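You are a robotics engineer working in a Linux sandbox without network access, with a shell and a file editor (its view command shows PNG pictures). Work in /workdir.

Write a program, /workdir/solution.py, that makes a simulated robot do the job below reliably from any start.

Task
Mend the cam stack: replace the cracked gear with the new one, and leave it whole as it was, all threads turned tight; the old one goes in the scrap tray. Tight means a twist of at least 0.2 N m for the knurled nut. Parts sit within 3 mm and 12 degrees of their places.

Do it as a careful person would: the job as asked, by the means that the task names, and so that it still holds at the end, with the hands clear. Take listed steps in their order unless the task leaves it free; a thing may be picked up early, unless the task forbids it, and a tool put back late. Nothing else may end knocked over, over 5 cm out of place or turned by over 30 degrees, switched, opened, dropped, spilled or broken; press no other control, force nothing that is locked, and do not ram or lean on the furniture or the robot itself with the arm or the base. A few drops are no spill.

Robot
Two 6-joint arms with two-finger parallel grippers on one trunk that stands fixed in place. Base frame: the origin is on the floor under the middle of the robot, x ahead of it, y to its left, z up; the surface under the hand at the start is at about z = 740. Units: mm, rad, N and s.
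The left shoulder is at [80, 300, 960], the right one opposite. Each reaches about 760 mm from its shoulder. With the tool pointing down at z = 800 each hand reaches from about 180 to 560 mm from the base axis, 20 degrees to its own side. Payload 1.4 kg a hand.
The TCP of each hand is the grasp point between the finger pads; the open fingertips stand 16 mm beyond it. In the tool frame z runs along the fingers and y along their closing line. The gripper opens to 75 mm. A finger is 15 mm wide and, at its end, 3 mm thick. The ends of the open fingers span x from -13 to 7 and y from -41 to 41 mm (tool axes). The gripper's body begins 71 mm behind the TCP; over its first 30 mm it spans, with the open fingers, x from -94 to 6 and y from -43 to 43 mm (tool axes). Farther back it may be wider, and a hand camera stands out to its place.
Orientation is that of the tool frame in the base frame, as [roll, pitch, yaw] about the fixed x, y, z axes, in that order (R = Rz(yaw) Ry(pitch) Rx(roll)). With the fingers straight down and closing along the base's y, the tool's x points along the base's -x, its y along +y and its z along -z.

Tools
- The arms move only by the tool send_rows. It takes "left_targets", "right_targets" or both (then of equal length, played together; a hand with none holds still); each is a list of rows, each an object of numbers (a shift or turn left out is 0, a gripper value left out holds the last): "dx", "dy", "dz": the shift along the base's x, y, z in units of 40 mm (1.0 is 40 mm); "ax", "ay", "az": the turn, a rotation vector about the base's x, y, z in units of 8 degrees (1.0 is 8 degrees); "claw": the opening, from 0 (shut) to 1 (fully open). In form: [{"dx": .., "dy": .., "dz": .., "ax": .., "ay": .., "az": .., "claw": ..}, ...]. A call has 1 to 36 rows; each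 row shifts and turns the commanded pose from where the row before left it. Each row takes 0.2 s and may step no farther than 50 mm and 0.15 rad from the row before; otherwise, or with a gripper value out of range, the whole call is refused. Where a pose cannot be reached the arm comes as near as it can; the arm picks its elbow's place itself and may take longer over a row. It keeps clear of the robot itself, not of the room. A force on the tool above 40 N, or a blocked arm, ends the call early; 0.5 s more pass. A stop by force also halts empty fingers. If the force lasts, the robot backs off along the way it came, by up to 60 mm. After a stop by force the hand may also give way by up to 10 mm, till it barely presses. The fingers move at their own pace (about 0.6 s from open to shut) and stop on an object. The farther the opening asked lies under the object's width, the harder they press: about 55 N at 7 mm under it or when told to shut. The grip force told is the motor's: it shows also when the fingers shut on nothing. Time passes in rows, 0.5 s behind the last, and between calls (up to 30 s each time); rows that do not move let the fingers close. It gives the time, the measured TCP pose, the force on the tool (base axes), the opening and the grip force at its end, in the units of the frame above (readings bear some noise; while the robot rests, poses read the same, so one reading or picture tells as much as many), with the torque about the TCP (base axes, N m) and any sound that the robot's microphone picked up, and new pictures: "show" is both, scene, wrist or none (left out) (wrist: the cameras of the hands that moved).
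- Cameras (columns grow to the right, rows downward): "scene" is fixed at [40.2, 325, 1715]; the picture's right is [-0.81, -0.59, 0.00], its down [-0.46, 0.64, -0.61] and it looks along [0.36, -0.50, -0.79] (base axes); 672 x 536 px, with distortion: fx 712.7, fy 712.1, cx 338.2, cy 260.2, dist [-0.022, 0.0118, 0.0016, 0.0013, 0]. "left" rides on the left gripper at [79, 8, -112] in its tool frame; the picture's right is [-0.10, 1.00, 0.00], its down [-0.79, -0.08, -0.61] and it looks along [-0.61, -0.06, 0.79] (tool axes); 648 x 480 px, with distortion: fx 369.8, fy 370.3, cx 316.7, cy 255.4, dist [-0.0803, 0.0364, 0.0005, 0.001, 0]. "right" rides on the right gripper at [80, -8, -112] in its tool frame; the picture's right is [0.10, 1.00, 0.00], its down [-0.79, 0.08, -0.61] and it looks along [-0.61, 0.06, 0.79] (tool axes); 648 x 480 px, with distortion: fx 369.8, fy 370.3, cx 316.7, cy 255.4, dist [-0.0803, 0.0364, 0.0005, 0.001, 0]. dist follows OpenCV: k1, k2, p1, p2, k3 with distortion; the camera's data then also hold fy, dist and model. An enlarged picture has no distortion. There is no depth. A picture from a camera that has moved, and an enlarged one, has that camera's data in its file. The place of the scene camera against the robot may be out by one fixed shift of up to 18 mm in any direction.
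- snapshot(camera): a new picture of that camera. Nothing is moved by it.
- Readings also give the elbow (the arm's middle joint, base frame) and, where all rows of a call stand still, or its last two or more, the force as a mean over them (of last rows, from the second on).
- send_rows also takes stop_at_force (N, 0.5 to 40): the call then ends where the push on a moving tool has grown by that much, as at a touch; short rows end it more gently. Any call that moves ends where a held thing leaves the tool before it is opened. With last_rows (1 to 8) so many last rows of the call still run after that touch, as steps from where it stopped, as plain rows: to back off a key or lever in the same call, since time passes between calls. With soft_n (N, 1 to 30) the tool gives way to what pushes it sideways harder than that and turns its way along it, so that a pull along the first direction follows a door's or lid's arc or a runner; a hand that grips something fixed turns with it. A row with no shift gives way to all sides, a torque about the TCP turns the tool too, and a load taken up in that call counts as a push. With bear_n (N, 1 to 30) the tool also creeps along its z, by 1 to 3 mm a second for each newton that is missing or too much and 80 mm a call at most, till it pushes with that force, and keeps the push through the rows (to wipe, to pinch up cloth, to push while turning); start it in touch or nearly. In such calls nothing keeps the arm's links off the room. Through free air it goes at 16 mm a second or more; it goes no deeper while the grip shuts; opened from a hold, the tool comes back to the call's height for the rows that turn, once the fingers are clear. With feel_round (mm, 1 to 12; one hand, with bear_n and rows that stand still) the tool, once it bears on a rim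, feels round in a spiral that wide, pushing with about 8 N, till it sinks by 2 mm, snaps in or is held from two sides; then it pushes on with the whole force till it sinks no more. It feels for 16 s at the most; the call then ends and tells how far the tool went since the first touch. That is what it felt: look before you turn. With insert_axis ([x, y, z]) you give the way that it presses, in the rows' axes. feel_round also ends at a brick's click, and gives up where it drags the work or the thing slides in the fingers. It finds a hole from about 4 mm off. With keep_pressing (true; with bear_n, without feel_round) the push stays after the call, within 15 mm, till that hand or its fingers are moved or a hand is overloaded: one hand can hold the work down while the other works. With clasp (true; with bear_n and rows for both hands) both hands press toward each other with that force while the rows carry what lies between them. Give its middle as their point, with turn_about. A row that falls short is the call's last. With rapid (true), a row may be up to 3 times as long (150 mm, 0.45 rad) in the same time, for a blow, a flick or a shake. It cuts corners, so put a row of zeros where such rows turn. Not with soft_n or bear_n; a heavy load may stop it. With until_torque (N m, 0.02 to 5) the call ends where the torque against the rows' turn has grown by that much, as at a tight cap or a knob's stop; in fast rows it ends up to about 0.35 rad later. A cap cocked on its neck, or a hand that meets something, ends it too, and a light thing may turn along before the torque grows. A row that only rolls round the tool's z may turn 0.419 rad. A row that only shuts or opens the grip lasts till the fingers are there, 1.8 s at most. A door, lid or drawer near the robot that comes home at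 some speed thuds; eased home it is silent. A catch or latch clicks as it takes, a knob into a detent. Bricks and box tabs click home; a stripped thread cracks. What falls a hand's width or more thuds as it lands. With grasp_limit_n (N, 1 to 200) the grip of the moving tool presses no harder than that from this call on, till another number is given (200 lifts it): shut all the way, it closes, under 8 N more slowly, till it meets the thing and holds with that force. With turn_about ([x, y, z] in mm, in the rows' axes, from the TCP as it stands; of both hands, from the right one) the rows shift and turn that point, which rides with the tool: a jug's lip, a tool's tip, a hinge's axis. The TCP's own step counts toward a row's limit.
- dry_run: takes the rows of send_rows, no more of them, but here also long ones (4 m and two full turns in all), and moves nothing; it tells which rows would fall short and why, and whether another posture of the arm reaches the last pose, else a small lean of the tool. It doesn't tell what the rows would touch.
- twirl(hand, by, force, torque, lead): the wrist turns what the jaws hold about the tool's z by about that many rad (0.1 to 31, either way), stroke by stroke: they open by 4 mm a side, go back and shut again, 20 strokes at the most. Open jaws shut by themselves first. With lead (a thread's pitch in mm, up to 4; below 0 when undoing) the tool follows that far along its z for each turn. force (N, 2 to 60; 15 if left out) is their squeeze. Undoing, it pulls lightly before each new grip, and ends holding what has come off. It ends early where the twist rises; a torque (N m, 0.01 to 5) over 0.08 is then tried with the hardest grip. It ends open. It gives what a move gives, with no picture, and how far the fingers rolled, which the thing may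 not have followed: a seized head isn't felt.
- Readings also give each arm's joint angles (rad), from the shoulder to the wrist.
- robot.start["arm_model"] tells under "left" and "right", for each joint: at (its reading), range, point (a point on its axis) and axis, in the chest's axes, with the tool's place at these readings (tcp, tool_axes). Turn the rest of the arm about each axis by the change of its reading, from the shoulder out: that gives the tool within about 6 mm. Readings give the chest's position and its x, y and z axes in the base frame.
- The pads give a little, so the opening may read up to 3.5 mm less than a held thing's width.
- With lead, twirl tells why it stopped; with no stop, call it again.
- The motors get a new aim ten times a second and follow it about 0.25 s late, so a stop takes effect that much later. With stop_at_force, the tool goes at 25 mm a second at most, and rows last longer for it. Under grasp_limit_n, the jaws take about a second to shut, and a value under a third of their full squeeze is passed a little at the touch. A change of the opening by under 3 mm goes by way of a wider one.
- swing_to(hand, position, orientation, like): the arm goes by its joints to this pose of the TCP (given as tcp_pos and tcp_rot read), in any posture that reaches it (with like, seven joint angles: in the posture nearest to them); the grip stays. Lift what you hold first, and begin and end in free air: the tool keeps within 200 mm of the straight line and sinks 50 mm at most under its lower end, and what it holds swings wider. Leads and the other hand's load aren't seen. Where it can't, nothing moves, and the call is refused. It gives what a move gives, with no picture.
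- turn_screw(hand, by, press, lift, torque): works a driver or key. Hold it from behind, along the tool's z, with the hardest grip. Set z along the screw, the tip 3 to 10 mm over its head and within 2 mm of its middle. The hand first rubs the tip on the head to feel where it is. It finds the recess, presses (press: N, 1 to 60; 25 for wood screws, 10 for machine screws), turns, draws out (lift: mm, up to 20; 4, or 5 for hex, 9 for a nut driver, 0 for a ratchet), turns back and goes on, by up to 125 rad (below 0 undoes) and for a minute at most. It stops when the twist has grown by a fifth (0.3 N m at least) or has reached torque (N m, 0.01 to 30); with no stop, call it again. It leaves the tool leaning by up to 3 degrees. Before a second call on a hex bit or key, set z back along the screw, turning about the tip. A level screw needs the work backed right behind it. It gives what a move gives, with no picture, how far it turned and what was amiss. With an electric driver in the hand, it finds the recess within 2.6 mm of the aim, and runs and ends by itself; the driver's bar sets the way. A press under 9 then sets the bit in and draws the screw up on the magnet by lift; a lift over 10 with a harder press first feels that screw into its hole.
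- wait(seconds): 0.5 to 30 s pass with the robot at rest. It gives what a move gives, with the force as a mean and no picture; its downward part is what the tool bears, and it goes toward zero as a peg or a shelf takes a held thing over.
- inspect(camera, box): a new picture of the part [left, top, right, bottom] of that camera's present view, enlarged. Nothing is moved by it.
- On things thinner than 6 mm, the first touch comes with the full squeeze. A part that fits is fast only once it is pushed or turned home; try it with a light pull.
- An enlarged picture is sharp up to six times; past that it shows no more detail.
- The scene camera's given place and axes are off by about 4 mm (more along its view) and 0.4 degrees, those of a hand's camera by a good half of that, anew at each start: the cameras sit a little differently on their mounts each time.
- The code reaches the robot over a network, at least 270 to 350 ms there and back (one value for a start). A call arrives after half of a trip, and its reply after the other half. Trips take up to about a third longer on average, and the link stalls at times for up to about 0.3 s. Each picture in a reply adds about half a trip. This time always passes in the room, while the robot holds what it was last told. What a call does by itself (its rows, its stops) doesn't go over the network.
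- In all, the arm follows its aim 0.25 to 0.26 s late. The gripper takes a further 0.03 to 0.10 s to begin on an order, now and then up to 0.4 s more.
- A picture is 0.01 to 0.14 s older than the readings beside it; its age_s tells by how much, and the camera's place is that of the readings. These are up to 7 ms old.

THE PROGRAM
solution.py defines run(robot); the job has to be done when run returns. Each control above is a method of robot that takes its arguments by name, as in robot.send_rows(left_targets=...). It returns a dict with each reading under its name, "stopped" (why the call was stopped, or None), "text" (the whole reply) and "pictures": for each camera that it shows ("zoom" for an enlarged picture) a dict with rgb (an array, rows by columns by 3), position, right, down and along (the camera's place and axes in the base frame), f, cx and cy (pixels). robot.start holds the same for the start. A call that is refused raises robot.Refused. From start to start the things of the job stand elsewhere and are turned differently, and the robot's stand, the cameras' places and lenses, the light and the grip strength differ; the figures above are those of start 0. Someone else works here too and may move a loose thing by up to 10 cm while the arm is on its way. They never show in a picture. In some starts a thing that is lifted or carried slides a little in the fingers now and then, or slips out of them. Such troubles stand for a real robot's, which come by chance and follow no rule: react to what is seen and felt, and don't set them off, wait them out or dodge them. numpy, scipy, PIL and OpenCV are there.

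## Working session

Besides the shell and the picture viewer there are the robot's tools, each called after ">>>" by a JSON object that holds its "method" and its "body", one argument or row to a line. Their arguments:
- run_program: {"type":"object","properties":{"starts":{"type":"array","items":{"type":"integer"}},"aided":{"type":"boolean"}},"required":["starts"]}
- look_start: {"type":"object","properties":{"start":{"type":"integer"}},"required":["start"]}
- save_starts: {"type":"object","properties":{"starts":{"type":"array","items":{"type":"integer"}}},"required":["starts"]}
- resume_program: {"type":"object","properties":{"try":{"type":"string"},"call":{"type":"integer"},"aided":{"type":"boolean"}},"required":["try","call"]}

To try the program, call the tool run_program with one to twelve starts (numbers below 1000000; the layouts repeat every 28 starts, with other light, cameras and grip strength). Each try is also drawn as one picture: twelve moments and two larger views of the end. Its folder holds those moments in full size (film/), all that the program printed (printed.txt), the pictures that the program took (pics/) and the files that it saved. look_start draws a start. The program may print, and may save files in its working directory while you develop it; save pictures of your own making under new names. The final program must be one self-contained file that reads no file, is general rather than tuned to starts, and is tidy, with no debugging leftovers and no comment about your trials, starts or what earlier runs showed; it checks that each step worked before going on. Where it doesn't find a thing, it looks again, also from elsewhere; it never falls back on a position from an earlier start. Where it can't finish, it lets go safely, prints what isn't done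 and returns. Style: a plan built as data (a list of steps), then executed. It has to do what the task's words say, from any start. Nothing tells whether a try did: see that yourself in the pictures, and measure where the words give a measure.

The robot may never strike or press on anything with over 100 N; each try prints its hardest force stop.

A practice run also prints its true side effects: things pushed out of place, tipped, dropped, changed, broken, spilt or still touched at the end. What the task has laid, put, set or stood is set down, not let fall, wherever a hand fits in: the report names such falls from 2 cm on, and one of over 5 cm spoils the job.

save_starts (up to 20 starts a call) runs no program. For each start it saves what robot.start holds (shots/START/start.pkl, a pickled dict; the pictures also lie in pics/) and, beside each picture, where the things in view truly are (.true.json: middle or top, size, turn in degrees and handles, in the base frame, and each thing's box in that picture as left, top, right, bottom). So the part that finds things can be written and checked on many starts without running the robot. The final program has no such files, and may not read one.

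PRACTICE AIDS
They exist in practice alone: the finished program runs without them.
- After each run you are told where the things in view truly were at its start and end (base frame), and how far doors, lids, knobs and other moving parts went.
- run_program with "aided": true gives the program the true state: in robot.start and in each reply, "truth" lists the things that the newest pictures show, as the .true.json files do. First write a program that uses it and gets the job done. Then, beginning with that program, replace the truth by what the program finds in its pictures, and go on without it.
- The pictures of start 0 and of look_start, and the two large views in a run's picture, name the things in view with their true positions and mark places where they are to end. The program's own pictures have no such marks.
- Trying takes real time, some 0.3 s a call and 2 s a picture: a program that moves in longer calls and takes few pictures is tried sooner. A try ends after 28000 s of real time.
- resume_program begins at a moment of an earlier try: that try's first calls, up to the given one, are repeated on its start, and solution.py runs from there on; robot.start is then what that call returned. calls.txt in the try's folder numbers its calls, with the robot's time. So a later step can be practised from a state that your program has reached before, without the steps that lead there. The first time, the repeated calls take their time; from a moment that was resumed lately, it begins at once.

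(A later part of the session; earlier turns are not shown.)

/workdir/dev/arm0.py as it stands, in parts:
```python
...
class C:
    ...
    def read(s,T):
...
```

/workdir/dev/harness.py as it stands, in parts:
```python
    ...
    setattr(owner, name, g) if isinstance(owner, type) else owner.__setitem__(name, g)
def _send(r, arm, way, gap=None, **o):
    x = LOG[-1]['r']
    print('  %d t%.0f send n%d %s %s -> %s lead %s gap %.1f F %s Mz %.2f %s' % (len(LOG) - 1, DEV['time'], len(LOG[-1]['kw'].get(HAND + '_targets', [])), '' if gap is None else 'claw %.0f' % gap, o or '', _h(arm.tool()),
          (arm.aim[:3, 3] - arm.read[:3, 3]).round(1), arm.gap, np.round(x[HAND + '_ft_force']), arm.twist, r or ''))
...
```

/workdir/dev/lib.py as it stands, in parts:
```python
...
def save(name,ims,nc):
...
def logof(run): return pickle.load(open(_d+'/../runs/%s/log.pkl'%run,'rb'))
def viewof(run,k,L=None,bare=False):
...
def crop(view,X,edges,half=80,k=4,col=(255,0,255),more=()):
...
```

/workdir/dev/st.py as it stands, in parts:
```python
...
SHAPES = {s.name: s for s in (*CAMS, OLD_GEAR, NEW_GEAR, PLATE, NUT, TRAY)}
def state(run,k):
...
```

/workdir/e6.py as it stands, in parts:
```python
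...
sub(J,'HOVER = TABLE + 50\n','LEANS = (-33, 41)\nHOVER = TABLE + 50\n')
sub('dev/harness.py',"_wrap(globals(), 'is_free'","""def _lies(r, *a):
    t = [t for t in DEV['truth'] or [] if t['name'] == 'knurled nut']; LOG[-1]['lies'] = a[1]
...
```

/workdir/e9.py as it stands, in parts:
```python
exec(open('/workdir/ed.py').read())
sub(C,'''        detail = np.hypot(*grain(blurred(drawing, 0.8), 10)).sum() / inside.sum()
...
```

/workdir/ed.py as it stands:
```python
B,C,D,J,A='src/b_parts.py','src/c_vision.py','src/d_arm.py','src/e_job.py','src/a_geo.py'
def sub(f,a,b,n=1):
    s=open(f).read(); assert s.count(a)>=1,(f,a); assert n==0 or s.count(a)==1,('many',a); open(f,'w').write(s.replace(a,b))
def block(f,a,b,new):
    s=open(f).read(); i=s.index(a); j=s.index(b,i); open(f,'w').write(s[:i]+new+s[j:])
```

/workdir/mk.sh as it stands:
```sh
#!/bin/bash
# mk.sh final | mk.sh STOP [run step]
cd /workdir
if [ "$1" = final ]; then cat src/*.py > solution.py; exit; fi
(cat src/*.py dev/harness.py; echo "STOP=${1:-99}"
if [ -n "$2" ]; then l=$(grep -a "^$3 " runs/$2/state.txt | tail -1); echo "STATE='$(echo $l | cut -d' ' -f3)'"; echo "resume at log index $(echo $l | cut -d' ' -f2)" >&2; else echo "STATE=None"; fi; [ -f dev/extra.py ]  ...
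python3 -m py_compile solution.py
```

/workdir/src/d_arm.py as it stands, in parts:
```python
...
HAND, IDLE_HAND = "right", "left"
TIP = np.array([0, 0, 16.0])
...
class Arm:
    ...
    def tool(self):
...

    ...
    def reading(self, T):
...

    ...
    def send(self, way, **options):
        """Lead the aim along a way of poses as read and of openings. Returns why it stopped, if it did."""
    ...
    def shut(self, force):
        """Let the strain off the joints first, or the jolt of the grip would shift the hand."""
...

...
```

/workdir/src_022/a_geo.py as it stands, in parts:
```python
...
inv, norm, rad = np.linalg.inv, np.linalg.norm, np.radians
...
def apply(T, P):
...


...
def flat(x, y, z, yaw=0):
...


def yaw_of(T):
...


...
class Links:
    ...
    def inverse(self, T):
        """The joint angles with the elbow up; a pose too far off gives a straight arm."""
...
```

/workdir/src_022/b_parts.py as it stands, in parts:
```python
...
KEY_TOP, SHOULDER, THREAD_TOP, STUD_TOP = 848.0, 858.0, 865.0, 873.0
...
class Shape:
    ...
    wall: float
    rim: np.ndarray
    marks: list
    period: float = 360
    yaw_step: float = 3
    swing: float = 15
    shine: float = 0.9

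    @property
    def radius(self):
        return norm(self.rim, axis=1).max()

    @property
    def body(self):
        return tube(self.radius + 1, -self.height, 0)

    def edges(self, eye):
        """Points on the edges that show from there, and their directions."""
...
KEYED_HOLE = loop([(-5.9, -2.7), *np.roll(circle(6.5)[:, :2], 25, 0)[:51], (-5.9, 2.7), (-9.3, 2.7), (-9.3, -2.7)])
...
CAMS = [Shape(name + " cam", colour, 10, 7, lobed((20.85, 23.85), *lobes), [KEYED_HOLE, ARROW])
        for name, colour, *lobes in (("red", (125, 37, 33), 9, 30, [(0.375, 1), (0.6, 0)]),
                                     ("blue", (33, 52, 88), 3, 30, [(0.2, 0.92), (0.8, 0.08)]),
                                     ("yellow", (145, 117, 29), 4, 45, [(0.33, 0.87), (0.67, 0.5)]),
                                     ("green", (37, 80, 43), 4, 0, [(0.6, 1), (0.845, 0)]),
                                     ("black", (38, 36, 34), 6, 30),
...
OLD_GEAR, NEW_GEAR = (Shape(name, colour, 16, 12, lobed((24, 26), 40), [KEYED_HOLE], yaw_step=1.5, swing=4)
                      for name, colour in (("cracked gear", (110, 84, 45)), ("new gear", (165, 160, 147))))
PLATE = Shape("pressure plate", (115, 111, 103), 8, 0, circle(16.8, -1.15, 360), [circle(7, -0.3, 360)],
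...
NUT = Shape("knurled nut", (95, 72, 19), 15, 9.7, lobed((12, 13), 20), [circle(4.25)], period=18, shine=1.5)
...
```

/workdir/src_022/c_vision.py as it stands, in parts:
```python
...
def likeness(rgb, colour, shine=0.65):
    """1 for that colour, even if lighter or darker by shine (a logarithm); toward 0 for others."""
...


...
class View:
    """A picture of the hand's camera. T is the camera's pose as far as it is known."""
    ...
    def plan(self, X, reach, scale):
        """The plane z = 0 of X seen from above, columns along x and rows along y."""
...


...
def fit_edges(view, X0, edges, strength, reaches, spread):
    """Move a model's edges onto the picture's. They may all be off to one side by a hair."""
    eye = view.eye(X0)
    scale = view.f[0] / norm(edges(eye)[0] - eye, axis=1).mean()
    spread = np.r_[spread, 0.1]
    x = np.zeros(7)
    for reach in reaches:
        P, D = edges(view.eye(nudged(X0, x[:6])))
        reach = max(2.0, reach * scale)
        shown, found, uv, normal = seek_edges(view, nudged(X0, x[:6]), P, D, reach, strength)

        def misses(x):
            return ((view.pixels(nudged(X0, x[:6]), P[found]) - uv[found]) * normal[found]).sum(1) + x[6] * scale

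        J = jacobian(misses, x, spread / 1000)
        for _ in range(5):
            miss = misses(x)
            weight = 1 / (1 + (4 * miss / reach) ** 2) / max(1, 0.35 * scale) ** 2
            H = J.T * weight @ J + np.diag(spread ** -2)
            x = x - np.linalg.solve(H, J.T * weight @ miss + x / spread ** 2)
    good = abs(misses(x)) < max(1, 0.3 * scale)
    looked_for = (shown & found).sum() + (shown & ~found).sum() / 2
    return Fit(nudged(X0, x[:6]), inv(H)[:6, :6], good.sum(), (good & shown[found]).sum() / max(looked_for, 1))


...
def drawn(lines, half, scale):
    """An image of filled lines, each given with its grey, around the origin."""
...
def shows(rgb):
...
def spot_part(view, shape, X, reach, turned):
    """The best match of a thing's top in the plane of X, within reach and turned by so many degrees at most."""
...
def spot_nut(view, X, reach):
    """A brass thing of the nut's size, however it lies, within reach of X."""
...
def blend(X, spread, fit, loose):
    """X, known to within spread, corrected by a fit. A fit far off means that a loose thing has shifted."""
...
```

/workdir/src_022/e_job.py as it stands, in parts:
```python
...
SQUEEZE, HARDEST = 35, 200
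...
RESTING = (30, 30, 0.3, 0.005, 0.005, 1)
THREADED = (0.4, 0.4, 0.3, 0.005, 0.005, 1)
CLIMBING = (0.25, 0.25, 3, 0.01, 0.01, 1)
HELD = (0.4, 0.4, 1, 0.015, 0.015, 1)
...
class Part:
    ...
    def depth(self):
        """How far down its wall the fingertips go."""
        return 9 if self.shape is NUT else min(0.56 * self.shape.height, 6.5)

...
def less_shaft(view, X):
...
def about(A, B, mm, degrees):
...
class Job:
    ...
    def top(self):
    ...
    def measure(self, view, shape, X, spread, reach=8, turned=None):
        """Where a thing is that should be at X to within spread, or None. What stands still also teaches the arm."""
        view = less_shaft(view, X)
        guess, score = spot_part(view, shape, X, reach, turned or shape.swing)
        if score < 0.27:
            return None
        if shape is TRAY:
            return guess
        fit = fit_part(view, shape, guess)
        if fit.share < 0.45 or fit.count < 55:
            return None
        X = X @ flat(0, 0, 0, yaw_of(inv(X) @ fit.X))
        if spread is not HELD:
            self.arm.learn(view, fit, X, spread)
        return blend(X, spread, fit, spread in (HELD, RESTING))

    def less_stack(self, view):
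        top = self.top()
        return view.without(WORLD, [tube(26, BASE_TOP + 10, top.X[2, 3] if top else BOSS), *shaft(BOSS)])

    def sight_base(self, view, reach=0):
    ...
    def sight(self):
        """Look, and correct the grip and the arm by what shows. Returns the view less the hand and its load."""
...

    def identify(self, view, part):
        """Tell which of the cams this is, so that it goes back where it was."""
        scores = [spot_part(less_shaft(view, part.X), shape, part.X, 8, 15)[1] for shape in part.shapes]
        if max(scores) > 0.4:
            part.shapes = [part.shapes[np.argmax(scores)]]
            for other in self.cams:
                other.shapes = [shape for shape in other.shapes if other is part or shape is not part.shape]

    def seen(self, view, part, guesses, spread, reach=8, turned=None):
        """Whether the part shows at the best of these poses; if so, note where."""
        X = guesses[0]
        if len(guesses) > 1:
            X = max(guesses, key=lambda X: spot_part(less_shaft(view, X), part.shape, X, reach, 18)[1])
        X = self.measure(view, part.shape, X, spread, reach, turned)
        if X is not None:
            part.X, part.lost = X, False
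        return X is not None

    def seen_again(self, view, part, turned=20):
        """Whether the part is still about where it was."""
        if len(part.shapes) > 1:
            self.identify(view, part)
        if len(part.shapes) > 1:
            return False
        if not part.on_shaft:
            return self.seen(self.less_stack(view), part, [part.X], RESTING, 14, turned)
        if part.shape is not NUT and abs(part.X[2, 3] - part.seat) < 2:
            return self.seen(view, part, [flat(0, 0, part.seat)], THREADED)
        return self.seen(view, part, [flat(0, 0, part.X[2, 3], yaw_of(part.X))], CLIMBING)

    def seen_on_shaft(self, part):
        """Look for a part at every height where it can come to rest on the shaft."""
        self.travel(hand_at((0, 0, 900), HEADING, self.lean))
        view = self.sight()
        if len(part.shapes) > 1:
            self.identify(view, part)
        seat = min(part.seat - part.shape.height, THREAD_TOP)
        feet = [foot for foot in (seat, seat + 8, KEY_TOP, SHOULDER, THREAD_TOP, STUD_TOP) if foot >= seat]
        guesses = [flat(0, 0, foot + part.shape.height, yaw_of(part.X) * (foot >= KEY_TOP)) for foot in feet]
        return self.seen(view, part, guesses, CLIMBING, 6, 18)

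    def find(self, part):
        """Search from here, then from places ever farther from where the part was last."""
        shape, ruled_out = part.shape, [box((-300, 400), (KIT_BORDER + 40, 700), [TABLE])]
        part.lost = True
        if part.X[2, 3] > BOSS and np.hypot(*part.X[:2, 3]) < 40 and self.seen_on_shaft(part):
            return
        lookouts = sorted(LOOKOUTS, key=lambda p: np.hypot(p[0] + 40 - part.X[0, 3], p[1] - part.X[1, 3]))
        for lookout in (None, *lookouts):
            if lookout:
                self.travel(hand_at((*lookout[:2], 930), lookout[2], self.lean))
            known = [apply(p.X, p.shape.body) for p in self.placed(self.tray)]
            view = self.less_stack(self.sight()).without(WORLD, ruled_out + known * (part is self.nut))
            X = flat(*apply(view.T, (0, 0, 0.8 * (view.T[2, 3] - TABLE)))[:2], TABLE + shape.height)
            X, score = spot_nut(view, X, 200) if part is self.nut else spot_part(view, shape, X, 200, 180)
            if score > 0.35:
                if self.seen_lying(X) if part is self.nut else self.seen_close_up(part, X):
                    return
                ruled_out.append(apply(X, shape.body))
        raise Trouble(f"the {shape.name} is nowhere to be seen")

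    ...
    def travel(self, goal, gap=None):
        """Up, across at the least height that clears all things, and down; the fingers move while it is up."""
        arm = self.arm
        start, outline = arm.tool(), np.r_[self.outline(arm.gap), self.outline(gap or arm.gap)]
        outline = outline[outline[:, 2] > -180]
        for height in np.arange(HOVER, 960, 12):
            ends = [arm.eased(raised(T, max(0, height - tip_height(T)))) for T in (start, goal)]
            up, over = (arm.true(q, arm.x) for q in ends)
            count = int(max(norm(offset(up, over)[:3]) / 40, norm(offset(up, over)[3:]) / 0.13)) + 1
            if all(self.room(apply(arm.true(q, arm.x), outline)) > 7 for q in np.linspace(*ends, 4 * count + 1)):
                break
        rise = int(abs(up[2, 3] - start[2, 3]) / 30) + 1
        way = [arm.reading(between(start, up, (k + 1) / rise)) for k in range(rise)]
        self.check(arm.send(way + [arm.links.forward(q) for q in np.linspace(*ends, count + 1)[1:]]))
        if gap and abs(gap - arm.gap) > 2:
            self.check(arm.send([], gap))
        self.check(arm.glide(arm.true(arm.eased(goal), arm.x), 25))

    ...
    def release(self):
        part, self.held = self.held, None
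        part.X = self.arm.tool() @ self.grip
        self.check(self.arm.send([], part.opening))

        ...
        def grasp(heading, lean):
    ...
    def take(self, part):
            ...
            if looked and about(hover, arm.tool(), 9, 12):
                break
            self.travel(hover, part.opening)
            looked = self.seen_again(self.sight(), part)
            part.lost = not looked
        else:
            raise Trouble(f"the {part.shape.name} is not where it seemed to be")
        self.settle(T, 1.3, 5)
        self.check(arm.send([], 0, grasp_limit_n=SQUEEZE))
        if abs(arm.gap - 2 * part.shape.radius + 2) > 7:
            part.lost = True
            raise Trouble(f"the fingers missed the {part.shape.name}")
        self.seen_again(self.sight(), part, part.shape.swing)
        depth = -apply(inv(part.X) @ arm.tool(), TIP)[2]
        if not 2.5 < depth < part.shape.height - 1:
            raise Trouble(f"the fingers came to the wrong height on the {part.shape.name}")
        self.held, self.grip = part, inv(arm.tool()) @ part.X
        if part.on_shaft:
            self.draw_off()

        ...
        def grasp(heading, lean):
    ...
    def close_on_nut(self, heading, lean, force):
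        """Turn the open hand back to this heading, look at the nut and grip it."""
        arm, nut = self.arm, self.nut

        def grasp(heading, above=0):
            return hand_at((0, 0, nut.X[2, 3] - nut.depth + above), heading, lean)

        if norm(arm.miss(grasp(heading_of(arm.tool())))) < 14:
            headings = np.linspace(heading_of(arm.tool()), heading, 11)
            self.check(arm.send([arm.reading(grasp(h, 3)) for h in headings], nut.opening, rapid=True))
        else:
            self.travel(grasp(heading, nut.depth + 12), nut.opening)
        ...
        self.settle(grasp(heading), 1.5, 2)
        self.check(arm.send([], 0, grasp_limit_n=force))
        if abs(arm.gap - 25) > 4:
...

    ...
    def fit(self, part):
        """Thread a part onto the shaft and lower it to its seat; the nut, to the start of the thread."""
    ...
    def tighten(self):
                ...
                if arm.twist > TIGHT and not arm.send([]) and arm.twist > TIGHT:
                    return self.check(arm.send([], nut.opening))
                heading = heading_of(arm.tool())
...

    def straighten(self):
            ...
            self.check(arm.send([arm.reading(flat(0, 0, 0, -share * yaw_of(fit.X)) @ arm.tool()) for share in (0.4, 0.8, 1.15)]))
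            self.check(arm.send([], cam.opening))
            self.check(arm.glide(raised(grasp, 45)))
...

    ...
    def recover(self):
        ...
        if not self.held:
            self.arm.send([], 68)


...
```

```bash
cd /workdir && python3 - <<'E'
exec(open('/workdir/ed.py').read())
sub(J,'arm.send([], gap)','arm.send([gap])')
sub(J,'self.arm.send([], part.opening)','self.arm.send([part.opening])')
sub(J,'arm.send([], 0, grasp_limit_n=SQUEEZE)','arm.shut(SQUEEZE)',0)
sub(J,'arm.send([arm.reading(grasp(h, 3)) for h in headings], nut.opening, rapid=True)','arm.send([nut.opening, *(arm.reading(grasp(h, 3)) for h in headings)], rapid=True)')
sub(J,'arm.send([], 0, grasp_limit_n=force)','arm.shut(force)')
sub(J,'arm.send([], nut.opening)','arm.send([nut.opening])')
sub(J,'arm.send([], cam.opening)','arm.send([cam.opening])')
sub(J,'self.arm.send([], 68)','self.arm.send([68])')
sub(J,'min(0.56 * self.shape.height, 6.5)','min(0.53 * self.shape.height, 6.5)')
sub(J,'''    @property
    def opening(self):''','''    def held_well(self, depth):
        """Deep enough to hold; on the stack, not so deep that the next cam would come along."""
        return 2.7 < depth < self.shape.height - (2.6 if self.on_shaft and self.shape in CAMS else 0.5)

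    @property
    def opening(self):''')
sub(J,'''        depth = -apply(inv(part.X) @ arm.tool(), TIP)[2]
        if not 2.5 < depth < part.shape.height - 1:''','''        if not part.held_well(-apply(inv(part.X) @ arm.tool(), TIP)[2]):''')
sub(J,'''        if fit.share < 0.45 or fit.count < 55:
            return None
''','''        loose = spread in (HELD, RESTING)
        if fit.share < 0.45 or fit.count < 55 or not (loose or about(X, fit.X, 7, 180)):
            return None
''')
sub(J,'return blend(X, spread, fit, spread in (HELD, RESTING))','return blend(X, spread, fit, loose)')
block(J,'    def identify(self','        if not part.on_shaft:\n            return self.seen(self.less','''    def seen(self, view, part, guesses, spread, reach=8, turned=None):
        """Whether the part shows at the best of these poses. If so, note where, and for a cam, which one it is."""
        options = [(shape, X) for shape in part.shapes for X in guesses]
        if len(options) > 1:
            options.sort(key=lambda o: -spot_part(less_shaft(view, o[1]), *o, reach, turned or o[0].swing)[1])
        shape, X = options[0]
        X = self.measure(view, shape, X, spread, reach, turned)
        if X is not None:
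            part.X, part.lost = X, False
            for cam in self.cams:
                cam.shapes = [other for other in cam.shapes if (other is shape) == (cam is part)]
        return X is not None

    def seen_again(self, view, part, turned=20):
        """Whether the part is still about where it was."""
''')
block(J,'        view = self.sight()\n        if len(part.shapes) > 1:','    def find(self','''        seat = min(part.seat - part.shape.height, THREAD_TOP)
        feet = [foot for foot in (seat, seat + 8, KEY_TOP, SHOULDER, THREAD_TOP, STUD_TOP) if foot >= seat]
        return self.seen(self.sight(), part, [flat(0, 0, foot + part.shape.height) for foot in feet], CLIMBING, 6, 180)

''')
sub(J,'''            X, score = spot_nut(view, X, 200) if part is self.nut else spot_part(view, shape, X, 200, 180)
''','''            spots = [spot_nut(view, X, 200) if s is NUT else spot_part(view, s, X, 200, 180) for s in part.shapes]
            X, score = max(spots, key=lambda spot: spot[1])
''')
sub(J,'''        top = self.top()
        if top and len(top.shapes) == 1:
            self.seen_again(view, top)''','''        top = self.top()
        if top:
            self.seen_again(view, top)''')
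sub(J,'    for _ in range(5):\n        try:','    for _ in range(8):\n        try:')
sub('dev/harness.py',"def _send(r, arm, way, gap=None, **o):\n","def _send(r, arm, way, **o):\n    gap = next((w for w in way if np.isscalar(w)), None)\n")
E
cat > t44.py <<'E'
exec(open('dev/st.py').read())
import time
run='022_start77'; L=logof(run)
def at(job,k):
    v=viewof(run,k,L); job.arm.q=job.arm.links.inverse(View(dict(L[k]['r']['pictures'][HAND],rgb=np.zeros((4,4,3))),1).T@inv(job.arm.told_mount)); return v
job=state(run,9); cam=job.cams[3]; print([s.name for s in cam.shapes])
v=at(job,142); print([spot_part(less_shaft(v,cam.X),s,cam.X,8,15)[1] for s in cam.shapes]); print(job.seen_again(v,cam),[s.name for s in cam.shapes])
v=at(job,145); t=time.time()
seat=820;feet = [foot for foot in (seat, seat + 8, KEY_TOP, SHOULDER, THREAD_TOP, STUD_TOP) if foot >= seat]
print(job.seen(v, cam, [flat(0, 0, foot + 10) for foot in feet], CLIMBING, 6, 180),cam.X,yaw_of(cam.X),[[s.name for s in c.shapes] for c in job.cams],time.time()-t)
for s in CAMS[:4]: print(s.name,[round(spot_part(less_shaft(v,flat(0,0,f+10)),s,flat(0,0,f+10),6,180)[1],2) for f in feet])
E
python3 t44.py
```

```text
['red cam', 'blue cam', 'yellow cam', 'green cam']
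[np.float32(0.020153554), np.float32(0.0046482133), np.float32(0.3673725), np.float32(0.32086626)]
True ['yellow cam']
True [[ -0.99  -0.14  -0.02  -0.28]
 [  0.14  -0.99  -0.     0.07]
 [ -0.02  -0.01   1.   821.16]
 [  0.     0.     0.     1.  ]] 171.75401697966197 [['red cam', 'blue cam', 'green cam'], ['red cam', 'blue cam', 'green cam'], ['red cam', 'blue cam', 'green cam'], ['yellow cam'], ['black cam'], ['orange cam']] 3.8467836380004883
red cam [np.float32(0.01), np.float32(0.01), np.float32(0.0), np.float32(0.0), np.float32(0.0), np.float32(0.0)]
blue cam [np.float32(0.01), np.float32(0.01), np.float32(0.01), np.float32(0.01), np.float32(0.01), np.float32(0.0)]
yellow cam [np.float32(0.34), np.float32(0.28), np.float32(0.08), np.float32(0.04), np.float32(0.0), np.float32(0.0)]
green cam [np.float32(0.37), np.float32(0.47), np.float32(0.66), np.float32(0.4), np.float32(0.22), np.float32(0.1)]
```

```bash
cd /workdir && cat > t45.py <<'E'
import re,glob,sys,numpy as np
np.set_printoptions(precision=2,suppress=True,linewidth=200)
R={}
for f in sorted(sum((glob.glob('runs/%s_start*/out.txt'%a) for a in sys.argv[1:]),[])):
    ls=open(f).read().split('\n'); gap=0; step=''
    for i,l in enumerate(ls):
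        if l.startswith('==='): step=l.split()[2]
        m=re.search(r' gap (\S+) F',l)
        if m: gap=float(m[1])
        m=re.search(r'^     (\w.*?) (thr|climb|rest|held) spot (\S+) (n (\d+) share (\S+))? ?(NONE)?',l)
        if not m: continue
        y=re.search(r'learn y \[(.*?)\]',ls[i-1]); y=np.array(y[1].split(),float) if y else np.full(3,np.nan)
        key=(m[2],'cam' if 'cam' in m[1] else m[1],'open' if gap>58 or ('cam' not in m[1] and 'gear' not in m[1] and gap>38) else 'shut',step if m[2] in('thr','climb') else '')
        R.setdefault(key,[]).append((float(m[3]),np.hypot(*y[:2]),abs(y[2]),bool(m[7]),float(m[6] or 0)))
for k in sorted(R):
    a=np.array(R[k]); ok=a[a[:,3]==0]
    if len(ok): print(k,len(a),'none',int(a[:,3].sum()),'score',np.percentile(ok[:,0],[0,5,50]),'share',np.percentile(ok[:,4],[0,5,50]),'xy',np.nanpercentile(ok[:,1],[50,95,100]) if k[0]!='held' and 'tray' not in k[1] else '','z',np.nanpercentile(ok[:,2],[50,95,100]) if k[0]!='held' and 'tray' not in k[1] else '')
E
python3 t45.py 018 022
```

```text
('climb', 'cam', 'open', 'fit') 96 none 0 score [0.52 0.56 0.75] share [0.64 0.68 0.83] xy [0.45 0.87 1.3 ] z [0.5 1.1 1.6]
('climb', 'knurled nut', 'open', 'put') 17 none 1 score [0.67 0.67 0.71] share [0.75 0.79 0.83] xy [0.53 1.45 2.06] z [1.35 2.2  2.8 ]
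('climb', 'knurled nut', 'open', 'straighten') 1 none 0 score [0.75 0.75 0.75] share [0.9 0.9 0.9] xy [0.89 0.89 0.89] z [0.6 0.6 0.6]
('climb', 'knurled nut', 'open', 'tighten') 162 none 0 score [0.61 0.69 0.79] share [0.76 0.78 0.86] xy [0.76 1.57 3.72] z [0.7 1.5 5. ]
('climb', 'knurled nut', 'open', 'unscrew') 202 none 0 score [0.61 0.65 0.76] share [0.66 0.74 0.85] xy [0.69 1.66 2.67] z [0.8 2.8 3.9]
('climb', 'new gear', 'open', 'fit') 16 none 0 score [0.64 0.67 0.73] share [0.84 0.85 0.89] xy [0.42 0.96 1.25] z [0.45 0.7  0.7 ]
('climb', 'pressure plate', 'open', 'fit') 16 none 0 score [0.78 0.79 0.8 ] share [0.66 0.7  0.81] xy [0.83 1.39 1.53] z [0.7  1.55 1.7 ]
('held', 'cam', 'shut', '') 396 none 0 score [0.37 0.58 0.68] share [0.65 0.73 0.84] xy  z 
('held', 'cracked gear', 'shut', '') 19 none 1 score [0.31 0.34 0.46] share [0.67 0.69 0.77] xy  z 
('held', 'knurled nut', 'shut', '') 68 none 0 score [0.58 0.63 0.73] share [0.79 0.81 0.89] xy  z 
('held', 'new gear', 'shut', '') 56 none 0 score [0.51 0.6  0.79] share [0.74 0.76 0.85] xy  z 
('held', 'pressure plate', 'shut', '') 64 none 0 score [0.53 0.56 0.63] share [0.71 0.74 0.82] xy  z 
('rest', 'cam', 'open', '') 217 none 4 score [0.72 0.73 0.8 ] share [0.66 0.73 0.82] xy [0.81 1.97 3.16] z [0.7 2.  3.2]
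('rest', 'cam', 'shut', '') 97 none 0 score [0.34 0.58 0.66] share [0.62 0.66 0.78] xy [1.13 2.51 3.31] z [0.9  1.54 2.3 ]
('rest', 'cracked gear', 'open', '') 18 none 0 score [0.6  0.64 0.76] share [0.74 0.75 0.84] xy [2.31 4.36 5.11] z [1.2 2.3 2.9]
('rest', 'knurled nut', 'open', '') 37 none 1 score [0.82 0.83 0.85] share [0.81 0.82 0.89] xy [1.02 2.97 5.77] z [0.35 1.32 1.6 ]
('rest', 'knurled nut', 'shut', '') 17 none 0 score [0.6  0.62 0.64] share [0.79 0.81 0.87] xy [1.06 1.85 2.06] z [0.1  0.54 1.1 ]
('rest', 'new gear', 'open', '') 73 none 9 score [0.72 0.78 0.85] share [0.66 0.78 0.84] xy [ 1.63  9.96 19.24] z [1.1  3.17 4.6 ]
('rest', 'new gear', 'shut', '') 26 none 0 score [0.37 0.4  0.62] share [0.73 0.75 0.82] xy [1.3  4.26 5.73] z [1.1  2.45 3.4 ]
('rest', 'pressure plate', 'open', '') 35 none 0 score [0.82 0.83 0.86] share [0.6  0.64 0.71] xy [2.11 3.49 3.97] z [3.   5.08 5.6 ]
('rest', 'pressure plate', 'shut', '') 16 none 0 score [0.77 0.79 0.82] share [0.64 0.71 0.8 ] xy [1.36 2.06 2.3 ] z [0.75 2.15 2.3 ]
('rest', 'scrap tray', 'open', '') 39 none 1 score [0.28 0.42 0.69] share [0. 0. 0.] xy  z 
('thr', 'cam', 'open', 'set') 117 none 0 score [0.59 0.62 0.75] share [0.64 0.67 0.82] xy [0.57 0.91 1.12] z [0.3  1.14 2.1 ]
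('thr', 'cam', 'shut', 'fit') 284 none 0 score [0.55 0.57 0.73] share [0.45 0.66 0.81] xy [0.5  1.1  3.33] z [0.5 1.5 2.6]
('thr', 'cam', 'shut', 'set') 117 none 0 score [0.44 0.45 0.52] share [0.5  0.6  0.84] xy [0.72 1.39 4.14] z [0.5 1.7 3.2]
('thr', 'cracked gear', 'open', 'scrap') 19 none 0 score [0.34 0.35 0.39] share [0.51 0.7  0.8 ] xy [1.02 1.64 2.43] z [1.6  1.91 2.  ]
('thr', 'knurled nut', 'open', 'find') 96 none 0 score [0.49 0.56 0.68] share [0.5  0.71 0.78] xy [2.72 4.26 5.1 ] z [4.15 5.43 6.3 ]
('thr', 'new gear', 'shut', 'fit') 46 none 0 score [0.78 0.79 0.83] share [0.84 0.84 0.89] xy [0.4  0.78 6.9 ] z [0.7  1.18 1.5 ]
('thr', 'pressure plate', 'open', 'set') 20 none 0 score [0.77 0.78 0.79] share [0.66 0.68 0.79] xy [1.14 1.49 1.63] z [1.1  1.71 1.8 ]
('thr', 'pressure plate', 'shut', 'put') 48 none 0 score [0.7  0.8  0.86] share [0.65 0.68 0.78] xy [1.08 1.94 3.49] z [1.4  2.26 2.7 ]
('thr', 'pressure plate', 'shut', 'set') 20 none 0 score [0.53 0.53 0.57] share [0.7  0.72 0.78] xy [0.97 1.63 1.64] z [0.55 1.62 1.9 ]
```

```bash
cd /workdir && python3 - <<'E'
exec(open('/workdir/ed.py').read())
block(J,'        options = [(shape, X) for shape in part.shapes for X in guesses]','        X = self.measure(view, shape, X, spread, reach, turned)','''        options = [(shape, X) for shape in part.shapes for X in guesses]
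        shape, X = options[0]
        if len(options) > 1:
            scores = [spot_part(less_shaft(view, X), shape, X, reach, turned or shape.swing)[1] for shape, X in options]
            shape, X = options[np.argmax(scores)]
            if len(part.shapes) > 1 and max(scores) < 0.48:
                return False
''')
E
python3 t44.py; cat > t46.py <<'E'
exec(open('dev/st.py').read())
ims=[]
for d in sorted(glob.glob('runs/022_start*')):
    run=d[5:]; L=logof(run)
    for k,e in enumerate(L):
        for m in e.get('measures',[]):
            if m[0]=='cracked gear' and m[2]==THREADED and m[4] is not None and e['gap']>60:
                v=viewof(run,k,L); X=m[4]; v2=less_shaft(v,X)
                rgb=v2.plan(X,24,1); f=drawn([(0.9*OLD_GEAR.rim,1),(1.2*KEYED_HOLE,0)],24,1)>0; c=rgb[f&shows(rgb)]
                print(run,k,np.median(c,0),np.percentile(c.mean(1),[10,90]),likeness(c,OLD_GEAR.colour,.9).mean(),spot_part(v2,OLD_GEAR,X,8,4)[1],spot_part(v2,OLD_GEAR,X,8,15)[1])
                ims.append(crop(viewof(run,k,L,True),X,OLD_GEAR.edges,80,2))
save('/tmp/a.png',ims,4)
E
python3 t46.py
```

```text
['red cam', 'blue cam', 'yellow cam', 'green cam']
[np.float32(0.020153554), np.float32(0.0046482133), np.float32(0.3673725), np.float32(0.32086626)]
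False ['red cam', 'blue cam', 'yellow cam', 'green cam']
True [[ -1.    -0.09   0.02  -0.  ]
 [  0.09  -1.     0.02   0.06]
 [  0.02   0.02   1.   856.59]
 [  0.     0.     0.     1.  ]] 174.85867318144122 [['red cam', 'blue cam', 'yellow cam'], ['red cam', 'blue cam', 'yellow cam'], ['red cam', 'blue cam', 'yellow cam'], ['green cam'], ['black cam'], ['orange cam']] 14.64375901222229
red cam [np.float32(0.01), np.float32(0.01), np.float32(0.0), np.float32(0.0), np.float32(0.0), np.float32(0.0)]
blue cam [np.float32(0.01), np.float32(0.01), np.float32(0.01), np.float32(0.01), np.float32(0.01), np.float32(0.0)]
yellow cam [np.float32(0.34), np.float32(0.31), np.float32(0.1), np.float32(0.06), np.float32(0.0), np.float32(0.0)]
green cam [np.float32(0.36), np.float32(0.42), np.float32(0.71), np.float32(0.41), np.float32(0.27), np.float32(0.14)]
022_start57 248 [86.54 65.89 36.99] [51.76 76.34] 0.9269187634209682 0.43985423 0.4399201
022_start58 240 [61.15 45.81 23.68] [35.62 55.63] 0.8278329351771546 0.42666316 0.4267273
022_start60 230 [77.13 56.98 30.49] [45.62 68.  ] 0.9222863448047526 0.49974483 0.50024176
022_start63 241 [69.11 52.31 28.03] [40.63 61.23] 0.8843957314451166 0.48694265 0.48698792
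022_start64 239 [79.23 59.58 32.56] [47.2  71.78] 0.9166698698647052 0.53934443 0.53945905
022_start65 215 [67.41 51.67 27.39] [40.25 60.19] 0.8834406665902 0.47816572 0.4782089
022_start68 227 [65.92 49.12 25.67] [37.73 59.14] 0.8547295770286079 0.4173971 0.4174226
022_start69 213 [71.   53.51 29.28] [42.49 63.29] 0.8939718181177371 0.49404973 0.4940675
022_start73 257 [66.45 49.06 25.65] [37.3  58.47] 0.8593091303887418 0.46844265 0.46848783
022_start76 229 [78.33 59.84 32.56] [45.95 73.47] 0.90529899203186 0.34853983 0.3486034
022_start78 222 [61.53 45.97 25.  ] [36.51 55.32] 0.8308067194737592 0.47925255 0.47927418
```

View /tmp/a.png

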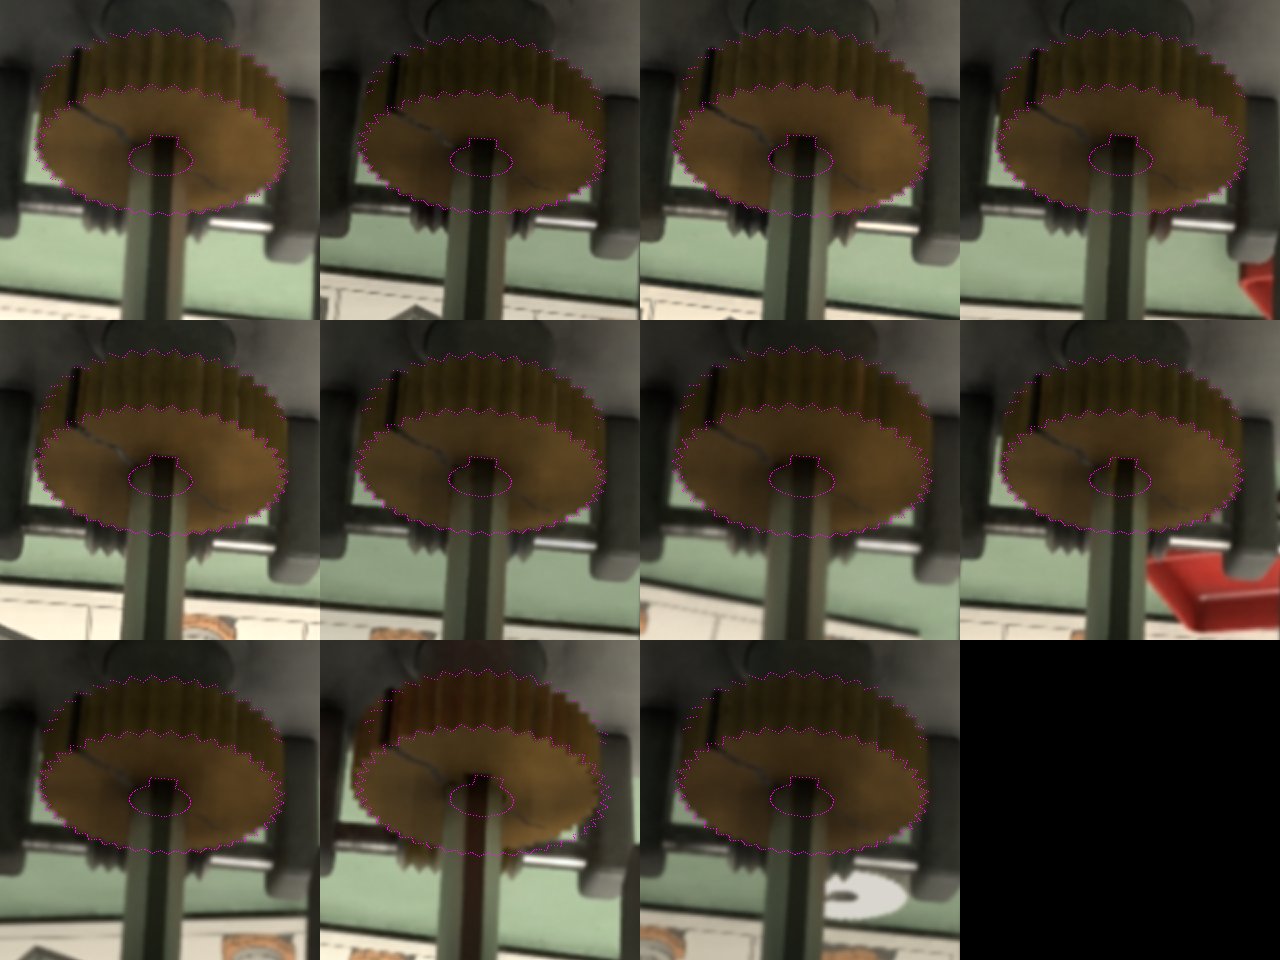

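```bash
cd /workdir && sed -i 's/(110, 84, 45)/(95, 72, 39)/' src/b_parts.py && ./mk.sh 11 022_start77 9; tail -2 runs/022_start77/calls.txt | cut -c1-200; sed -n 138,141p runs/022_start77/calls.txt | cut -c1-150
```

```text
259 445.8 s send_rows
260 447.0 s send_rows
138 257.7 s send_rows
139 258.0 s snapshot
140 261.2 s send_rows
141 262.6 s send_rowsresume at log index 139
```

>>> {"method": "resume_program", "body": {
  "try": "022_start77",
  "call": 139,
  "aided": true
}}

```text
start 77: the program ran to its end; ended at 337 s after 41 calls; force stops 0; side effects: none; picture: runs/023_start77/film.png
truly, at the start (base frame, mm): new gear middle [449.0, 26.0, 748.0], turned -45.0 degrees; pattern cam middle [464.0, -80.0, 795.0], turned -90.0 degrees; pattern cam middle [464.0, -81.0, 805.0], turned -90.0 degrees; pattern cam middle [464.0, -80.0, 815.0], turned -90.0 degrees; pattern cam middle [464.0, -80.0, 825.0], turned -90.0 degrees; pattern cam middle [464.0, -80.0, 835.0], turned -90.0 degrees; pattern cam middle [464.0, -81.0, 845.0], turned -90.0 degrees; pressure plate middle [464.0, -80.0, 854.0], turned -90.0 degrees; knurled nut middle [464.0, -80.0, 865.0], turned -90.0 degrees; cracked gear middle [464.0, -80.0, 782.0], turned -90.0 degrees; scrap top [570.0, 69.0, 744.0], turned -88.0 degrees; top end bell middle [449.0, 300.0, 764.0], turned -90.0 degrees; thick washer middle [419.0, 193.0, 744.0], turned -90.0 degrees; thick washer middle [474.0, 193.0, 744.0], turned -90.0 degrees; thumb nut middle [549.0, 300.0, 747.0], turned -90.0 degrees; brush cartridge middle [549.0, 240.0, 750.0], turned -90.0 degrees
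truly, at the end (base frame, mm): new gear middle [449.0, 26.0, 748.0], turned -45.0 degrees; pattern cam middle [464.0, -80.0, 795.0], turned -89.0 degrees; pattern cam middle [464.0, -82.0, 805.0], turned -89.0 degrees; pattern cam middle [463.0, -258.0, 745.0], turned -89.0 degrees; pattern cam middle [326.0, -259.0, 745.0], turned -28.0 degrees; pattern cam middle [395.0, -257.0, 745.0], turned -93.0 degrees; pattern cam middle [345.0, -175.0, 745.0], turned -92.0 degrees; pressure plate middle [446.0, -189.0, 744.0], turned -78.0 degrees; knurled nut middle [394.0, -190.0, 747.0], turned 170.0 degrees; cracked gear middle [464.0, -80.0, 782.0], turned -89.0 degrees; scrap top [570.0, 69.0, 744.0], turned -88.0 degrees; top end bell middle [449.0, 300.0, 764.0], turned -90.0 degrees; cam stack leaflet middle [776.0, -182.0, 873.0], turned -101.0 degrees; thick washer middle [419.0, 193.0, 744.0], turned -90.0 degrees; scrap tray middle [570.0, 69.0, 751.0], turned -88.0 degrees; thick washer middle [474.0, 193.0, 744.0], turned -90.0 degrees
END t 336 wall 418
```

```bash
cd /workdir; ls runs | tail -3; sed -n 1,50p runs/023_start77/out.txt | cut -c1-210
```

```text
022_start77
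022_start78
023_start77
=== 9 set cam 4 aside  call 0 t 258 wall 321
  1 t261 send n10   -> tip [ -1.5   0.3 883.6] h -34.7 lean 9.8 lead [ 1.7 -1.2  2.3] gap 63.0 F [-4. -2.  1.] Mz 0.03 
  2 t262 send n3   -> tip [  0.4  -0.2 844.6] h -35.0 lean 10.1 lead [ 0.9 -1.2  0.2] gap 63.0 F [ 1.  1. -1.] Mz -0.02 
  3 look
       learn base y [-0.1 -1.7  0.7] [ 0.2 -0.2] n 128 share 0.95 tip moved [-0.2  1.4 -0.3] 
  4 t265 send n4   -> tip [ -0.7   0.3 892.4] h -34.8 lean 9.8 lead [ 0.7 -0.3  7.8] gap 63.0 F [-1.  0. -1.] Mz 0.01 
  5 t266 send n2   -> tip [ -0.5  -0.  900.9] h -35.0 lean 9.9 lead [ 1.3 -0.9  6.4] gap 63.0 F [-0.  0. -1.] Mz 0.03 
  6 look
       learn base y [ 0.4 -0.1  0. ] [ 0.1 -0. ] n 95 share 0.82 tip moved [-0.2  0.  -0.1] 
       learn y [ 1.4 -0.5 -1.5] [ 2.5 -2.8] n 175 share 0.59 tip moved [0. 0. 0.] REJECTED
     green cam climb spot 0.67 n 175 share 0.59 [ -0.1  -0.  854.3] [  1.1  -1.1 175. ] d [-0.1 -0.  -3.7] TRUE off [-0.2 -0.1 -2.7] yaw -89 tilt 10
  7 t281 send n3   -> tip [ -0.9  -1.  882. ] h -34.9 lean 9.8 lead [0.5 1.2 3.9] gap 63.0 F [2. 1. 1.] Mz -0.01 
  8 t282 send n2   -> tip [  0.9   0.1 870.1] h -35.0 lean 10.0 lead [-0.6  1.4 -0. ] gap 63.0 F [0. 1. 0.] Mz 0.01 
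  9 look
       learn base y [-0.4  0.4 -0.1] [-0.  -0.3] n 98 share 0.86 tip moved [ 0.3 -0.3  0.1] 
       learn y [ 1.  -0.4  1.9] [0.2 0.1] n 146 share 0.58 tip moved [ 0.1 -0.  -0.1] 
     green cam climb spot 0.74 n 146 share 0.58 [ -0.    0.  854.8] [  0.1   0.1 171.7] d [-0.   0.   0.5] TRUE off [-0.  -0.  -2.2] yaw -92 tilt 10
  10 t284 send n4   -> tip [  1.2   0.1 851.3] h -35.1 lean 10.2 lead [-1.2  1.2 -1.7] gap 63.0 F [0. 0. 1.] Mz 0.03 
  11 t285 send n2   -> tip [ -0.8  -0.3 847.6] h -35.2 lean 9.7 lead [-0.8  0.8  0.2] gap 63.0 F [3. 1. 1.] Mz 0.04 
  12 t286 send n2   -> tip [  0.5   0.2 848.7] h -35.1 lean 9.9 lead [0.4 1.  6.1] gap 63.0 F [ 0. -1. -0.] Mz 0.01 
  13 t288 send n3 claw 0 {'grasp_limit_n': 35} -> tip [  0.9  -0.  848.5] h -35.1 lean 10.0 lead [-0.5  1.   2.2] gap 46.6 F [-2. -1. -0.] Mz 0.01 
  14 look
       learn base y [-0.1  0.4  0.6] [ 0.3 -0.1] n 121 share 0.95 tip moved [ 0.  -0.3 -0.2] 
       learn y [ 2.3 -1.3  3.4] [ 1.6 -2.7] n 127 share 0.61 tip moved [0. 0. 0.] REJECTED
     green cam climb spot 0.49 n 127 share 0.61 [  0.1   0.3 855.5] [  1.2  -1.5 174. ] d [0.1 0.3 0.7] TRUE off [-0.1  0.2 -2.5] yaw -91 tilt 10
  15 t291 send n6   -> tip [  0.4  -0.7 885.9] h -35.0 lean 10.2 lead [0.6 1.4 6.7] gap 46.6 F [ 0. -0.  0.] Mz -0.02 
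  16 t297 send n23   -> tip [-151.4 -159.8  848.3] h 120.0 lean 10.7 lead [-1.2  0.9  1.8] gap 46.6 F [2. 2. 1.] Mz -0.02 
  17 t298 send n4   -> tip [-153.2 -159.7  788.4] h 120.1 lean 11.0 lead [-1.5  1.   0.6] gap 46.6 F [-0.  0.  1.] Mz 0.01 
  18 look
     green cam held spot 0.45 n 161 share 0.57 [-152.3 -160.7  795.7] [  1.   -0.8 -29.1] d [ 0.1 -0.2 -0.1] TRUE off [ 0.8 -1.6 -3.3] yaw -89 tilt 8
       learn base y [-1.3 -0.5 -2.4] [-0.6  0.2] n 52 share 0.87 tip moved [1.1 0.7 0.8] 
     free [-136. -178.] True
  19 t300 send n3   -> tip [-136.3 -175.8  788.2] h 119.8 lean 11.7 lead [-0.9 -0.5  1.7] gap 46.6 F [-2. -0. -1.] Mz 0.02 
  20 t302 send n2   -> tip [-138.  -177.3  769.9] h 120.0 lean 11.3 lead [-1.7 -0.7 -1.1] gap 46.6 F [-3. -1.  1.] Mz 0.01 
  21 t303 send n5   -> tip [-137.9 -177.5  743.2] h 120.0 lean 11.4 lead [-1.2  0.5 -2.1] gap 46.6 F [-1.  0.  4.] Mz -0.02 
  22 t305 send n2 claw 63  -> tip [-143.8 -180.3  744.2] h 119.4 lean 11.8 lead [ 4.6  3.3 -3.3] gap 62.6 F [-2. -1.  6.] Mz 0.01 
  23 t306 send n4   -> tip [-130.7 -174.6  780.2] h 120.7 lean 10.9 lead [2.2 1.6 3.8] gap 62.8 F [-1. -0. -1.] Mz -0.01 
  24 look
       learn base y [-1.2  0.2 -1.4] [-0.5 -0.2] n 73 share 0.96 tip moved [0.8 0.  0.4] 
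       learn y [ 0.4 -0.4  0.1] [-0.8 -0.6] n 322 share 0.82 tip moved [-0.   0.1 -0.1] 
     green cam rest spot 0.66 n 322 share 0.82 [-136.6 -179.1  750. ] [ -0.2  -0.2 -27.6] d [ 0.1 -0.5 -0. ] TRUE off [ 1.4 -0.1 -0. ] yaw -90 tilt 0
=== 10 set cam 3 aside  call 24 t 306 wall 383
  25 t314 send n26   -> tip [  0.2  -1.6 885.9] h -35.0 lean 9.7 lead [-0.4  0.9 -0.4] gap 62.8 F [ 0. -1. -0.] Mz 0.01 
  26 t315 send n4   -> tip [  0.4   0.4 833.7] h -34.9 lean 10.0 lead [-1.8  0.6 -1.6] gap 62.8 F [-0. -1.  1.] Mz 0.02 
  27 look
       learn base y [-0.7  0.8  0.6] [ 0.3 -0.2] n 121 share 0.92 tip moved [ 0.5 -0.7 -0.2] 
       learn y [-0.1  0.5 -0.2] [0.1 0.3] n 277 share 0.91 tip moved [-0.  -0.1  0.2] 
     yellow cam thr spot 0.76 n 277 share 0.91 [ -0.    0.4 819.9] [0.  0.1 0.8] d [-0.   0.4 -0.1] TRUE off [-0.   0.4 -0.1] yaw -0 tilt 0
  28 t318 send n4   -> tip [ -0.8   1.3 814.5] h -35.2 lean 9.9 lead [-1.3 -0.3 -1.8] gap 62.8 F [-1. -1. -0.] Mz -0.01 
  29 t320 send n3 claw 0 {'grasp_limit_n': 35} -> tip [ -0.6   1.1 814.3] h -35.1 lean 9.9 lead [-0.5  0.6  1. ] gap 46.9 F [ 0. -1. -0.] Mz 0.00 
```

```bash
cd /workdir && ./mk.sh 16 022_start78 14
```

```text
resume at log index 239
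```

```bash
cd /workdir && cat > t47.py <<'E'
exec(open('dev/st.py').read())
import sys,time
res={}
for run in sys.argv[1:]:
    L=logof(run)
    for k,e in enumerate(L):
        for name,X0,spread,a,X in e.get('measures',[]):
            if spread==RESTING and X is not None and e['gap']>58 and ('cam' in name or name=='new gear'):
                s=SHAPES[name]; v=viewof(run,k,L)
                n={'red cam':9,'blue cam':3,'yellow cam':4,'green cam':4,'black cam':6,'orange cam':5,'new gear':40}[name]
                sc=[spot_part(v,s,X@flat(0,0,0,360*j/n),3,0)[1] for j in range(n)]
                res.setdefault(name,[]).append((sc[0],max(sc[1:])))
                if sc[0]-max(sc[1:])<0.03: print(run,k,name,np.round(sc,2)[:10])
for n,r in res.items():
    r=np.array(r); print(n,len(r),r.mean(0),np.percentile(r[:,0]-r[:,1],[0,10,50]))
E
python3 t47.py 022_start57 022_start58 022_start60 022_start63 022_start64 022_start65 022_start68 022_start73 023_start77
```

```text
022_start57 36 new gear [0.87 0.85 0.82 0.81 0.8  0.79 0.78 0.78 0.79 0.79]
022_start57 265 new gear [0.88 0.87 0.84 0.82 0.81 0.8  0.79 0.8  0.8  0.8 ]
022_start58 27 new gear [0.9  0.88 0.84 0.83 0.81 0.8  0.79 0.79 0.79 0.8 ]
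022_start58 259 new gear [0.78 0.75 0.73 0.71 0.69 0.69 0.69 0.68 0.69 0.68]
022_start60 18 new gear [0.9  0.87 0.84 0.82 0.81 0.81 0.81 0.81 0.81 0.81]
022_start60 249 new gear [0.86 0.84 0.83 0.83 0.82 0.82 0.81 0.81 0.81 0.81]
022_start60 266 new gear [0.87 0.84 0.81 0.8  0.78 0.78 0.77 0.78 0.79 0.8 ]
022_start60 269 new gear [0.85 0.82 0.8  0.78 0.76 0.76 0.75 0.77 0.77 0.78]
022_start63 18 new gear [0.9  0.87 0.84 0.83 0.82 0.82 0.82 0.83 0.83 0.83]
022_start63 258 new gear [0.87 0.85 0.83 0.82 0.79 0.79 0.79 0.8  0.8  0.8 ]
022_start64 262 new gear [0.91 0.88 0.85 0.84 0.82 0.81 0.81 0.81 0.82 0.82]
022_start64 266 new gear [0.91 0.89 0.87 0.85 0.84 0.82 0.82 0.82 0.82 0.82]
022_start64 280 new gear [0.9  0.87 0.85 0.84 0.82 0.82 0.82 0.81 0.81 0.81]
022_start64 283 new gear [0.85 0.83 0.8  0.78 0.77 0.76 0.75 0.76 0.76 0.76]
022_start65 18 new gear [0.92 0.9  0.88 0.87 0.85 0.84 0.84 0.84 0.84 0.84]
022_start65 234 new gear [0.89 0.85 0.83 0.82 0.79 0.78 0.78 0.78 0.79 0.79]
022_start68 18 new gear [0.91 0.89 0.86 0.84 0.83 0.82 0.82 0.82 0.82 0.82]
022_start68 244 new gear [0.88 0.85 0.82 0.81 0.79 0.78 0.78 0.79 0.79 0.79]
022_start73 30 new gear [0.92 0.89 0.86 0.86 0.85 0.85 0.83 0.84 0.84 0.83]
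022_start73 276 new gear [0.84 0.81 0.78 0.77 0.76 0.76 0.76 0.75 0.75 0.76]
022_start73 293 new gear [0.89 0.86 0.83 0.82 0.81 0.81 0.79 0.79 0.79 0.79]
022_start73 296 new gear [0.89 0.87 0.84 0.82 0.8  0.79 0.78 0.79 0.79 0.8 ]
023_start77 24 green cam [0.67 0.8  0.65 0.69]
new gear 23 [0.88 0.86] [0.01 0.02 0.02]
orange cam 16 [0.8  0.66] [0.13 0.13 0.14]
black cam 16 [0.78 0.65] [0.11 0.12 0.14]
green cam 17 [0.79 0.68] [-0.13  0.12  0.13]
yellow cam 17 [0.8  0.66] [0.12 0.13 0.14]
blue cam 16 [0.86 0.7 ] [0.14 0.15 0.16]
red cam 17 [0.75 0.63] [0.12 0.12 0.12]
```

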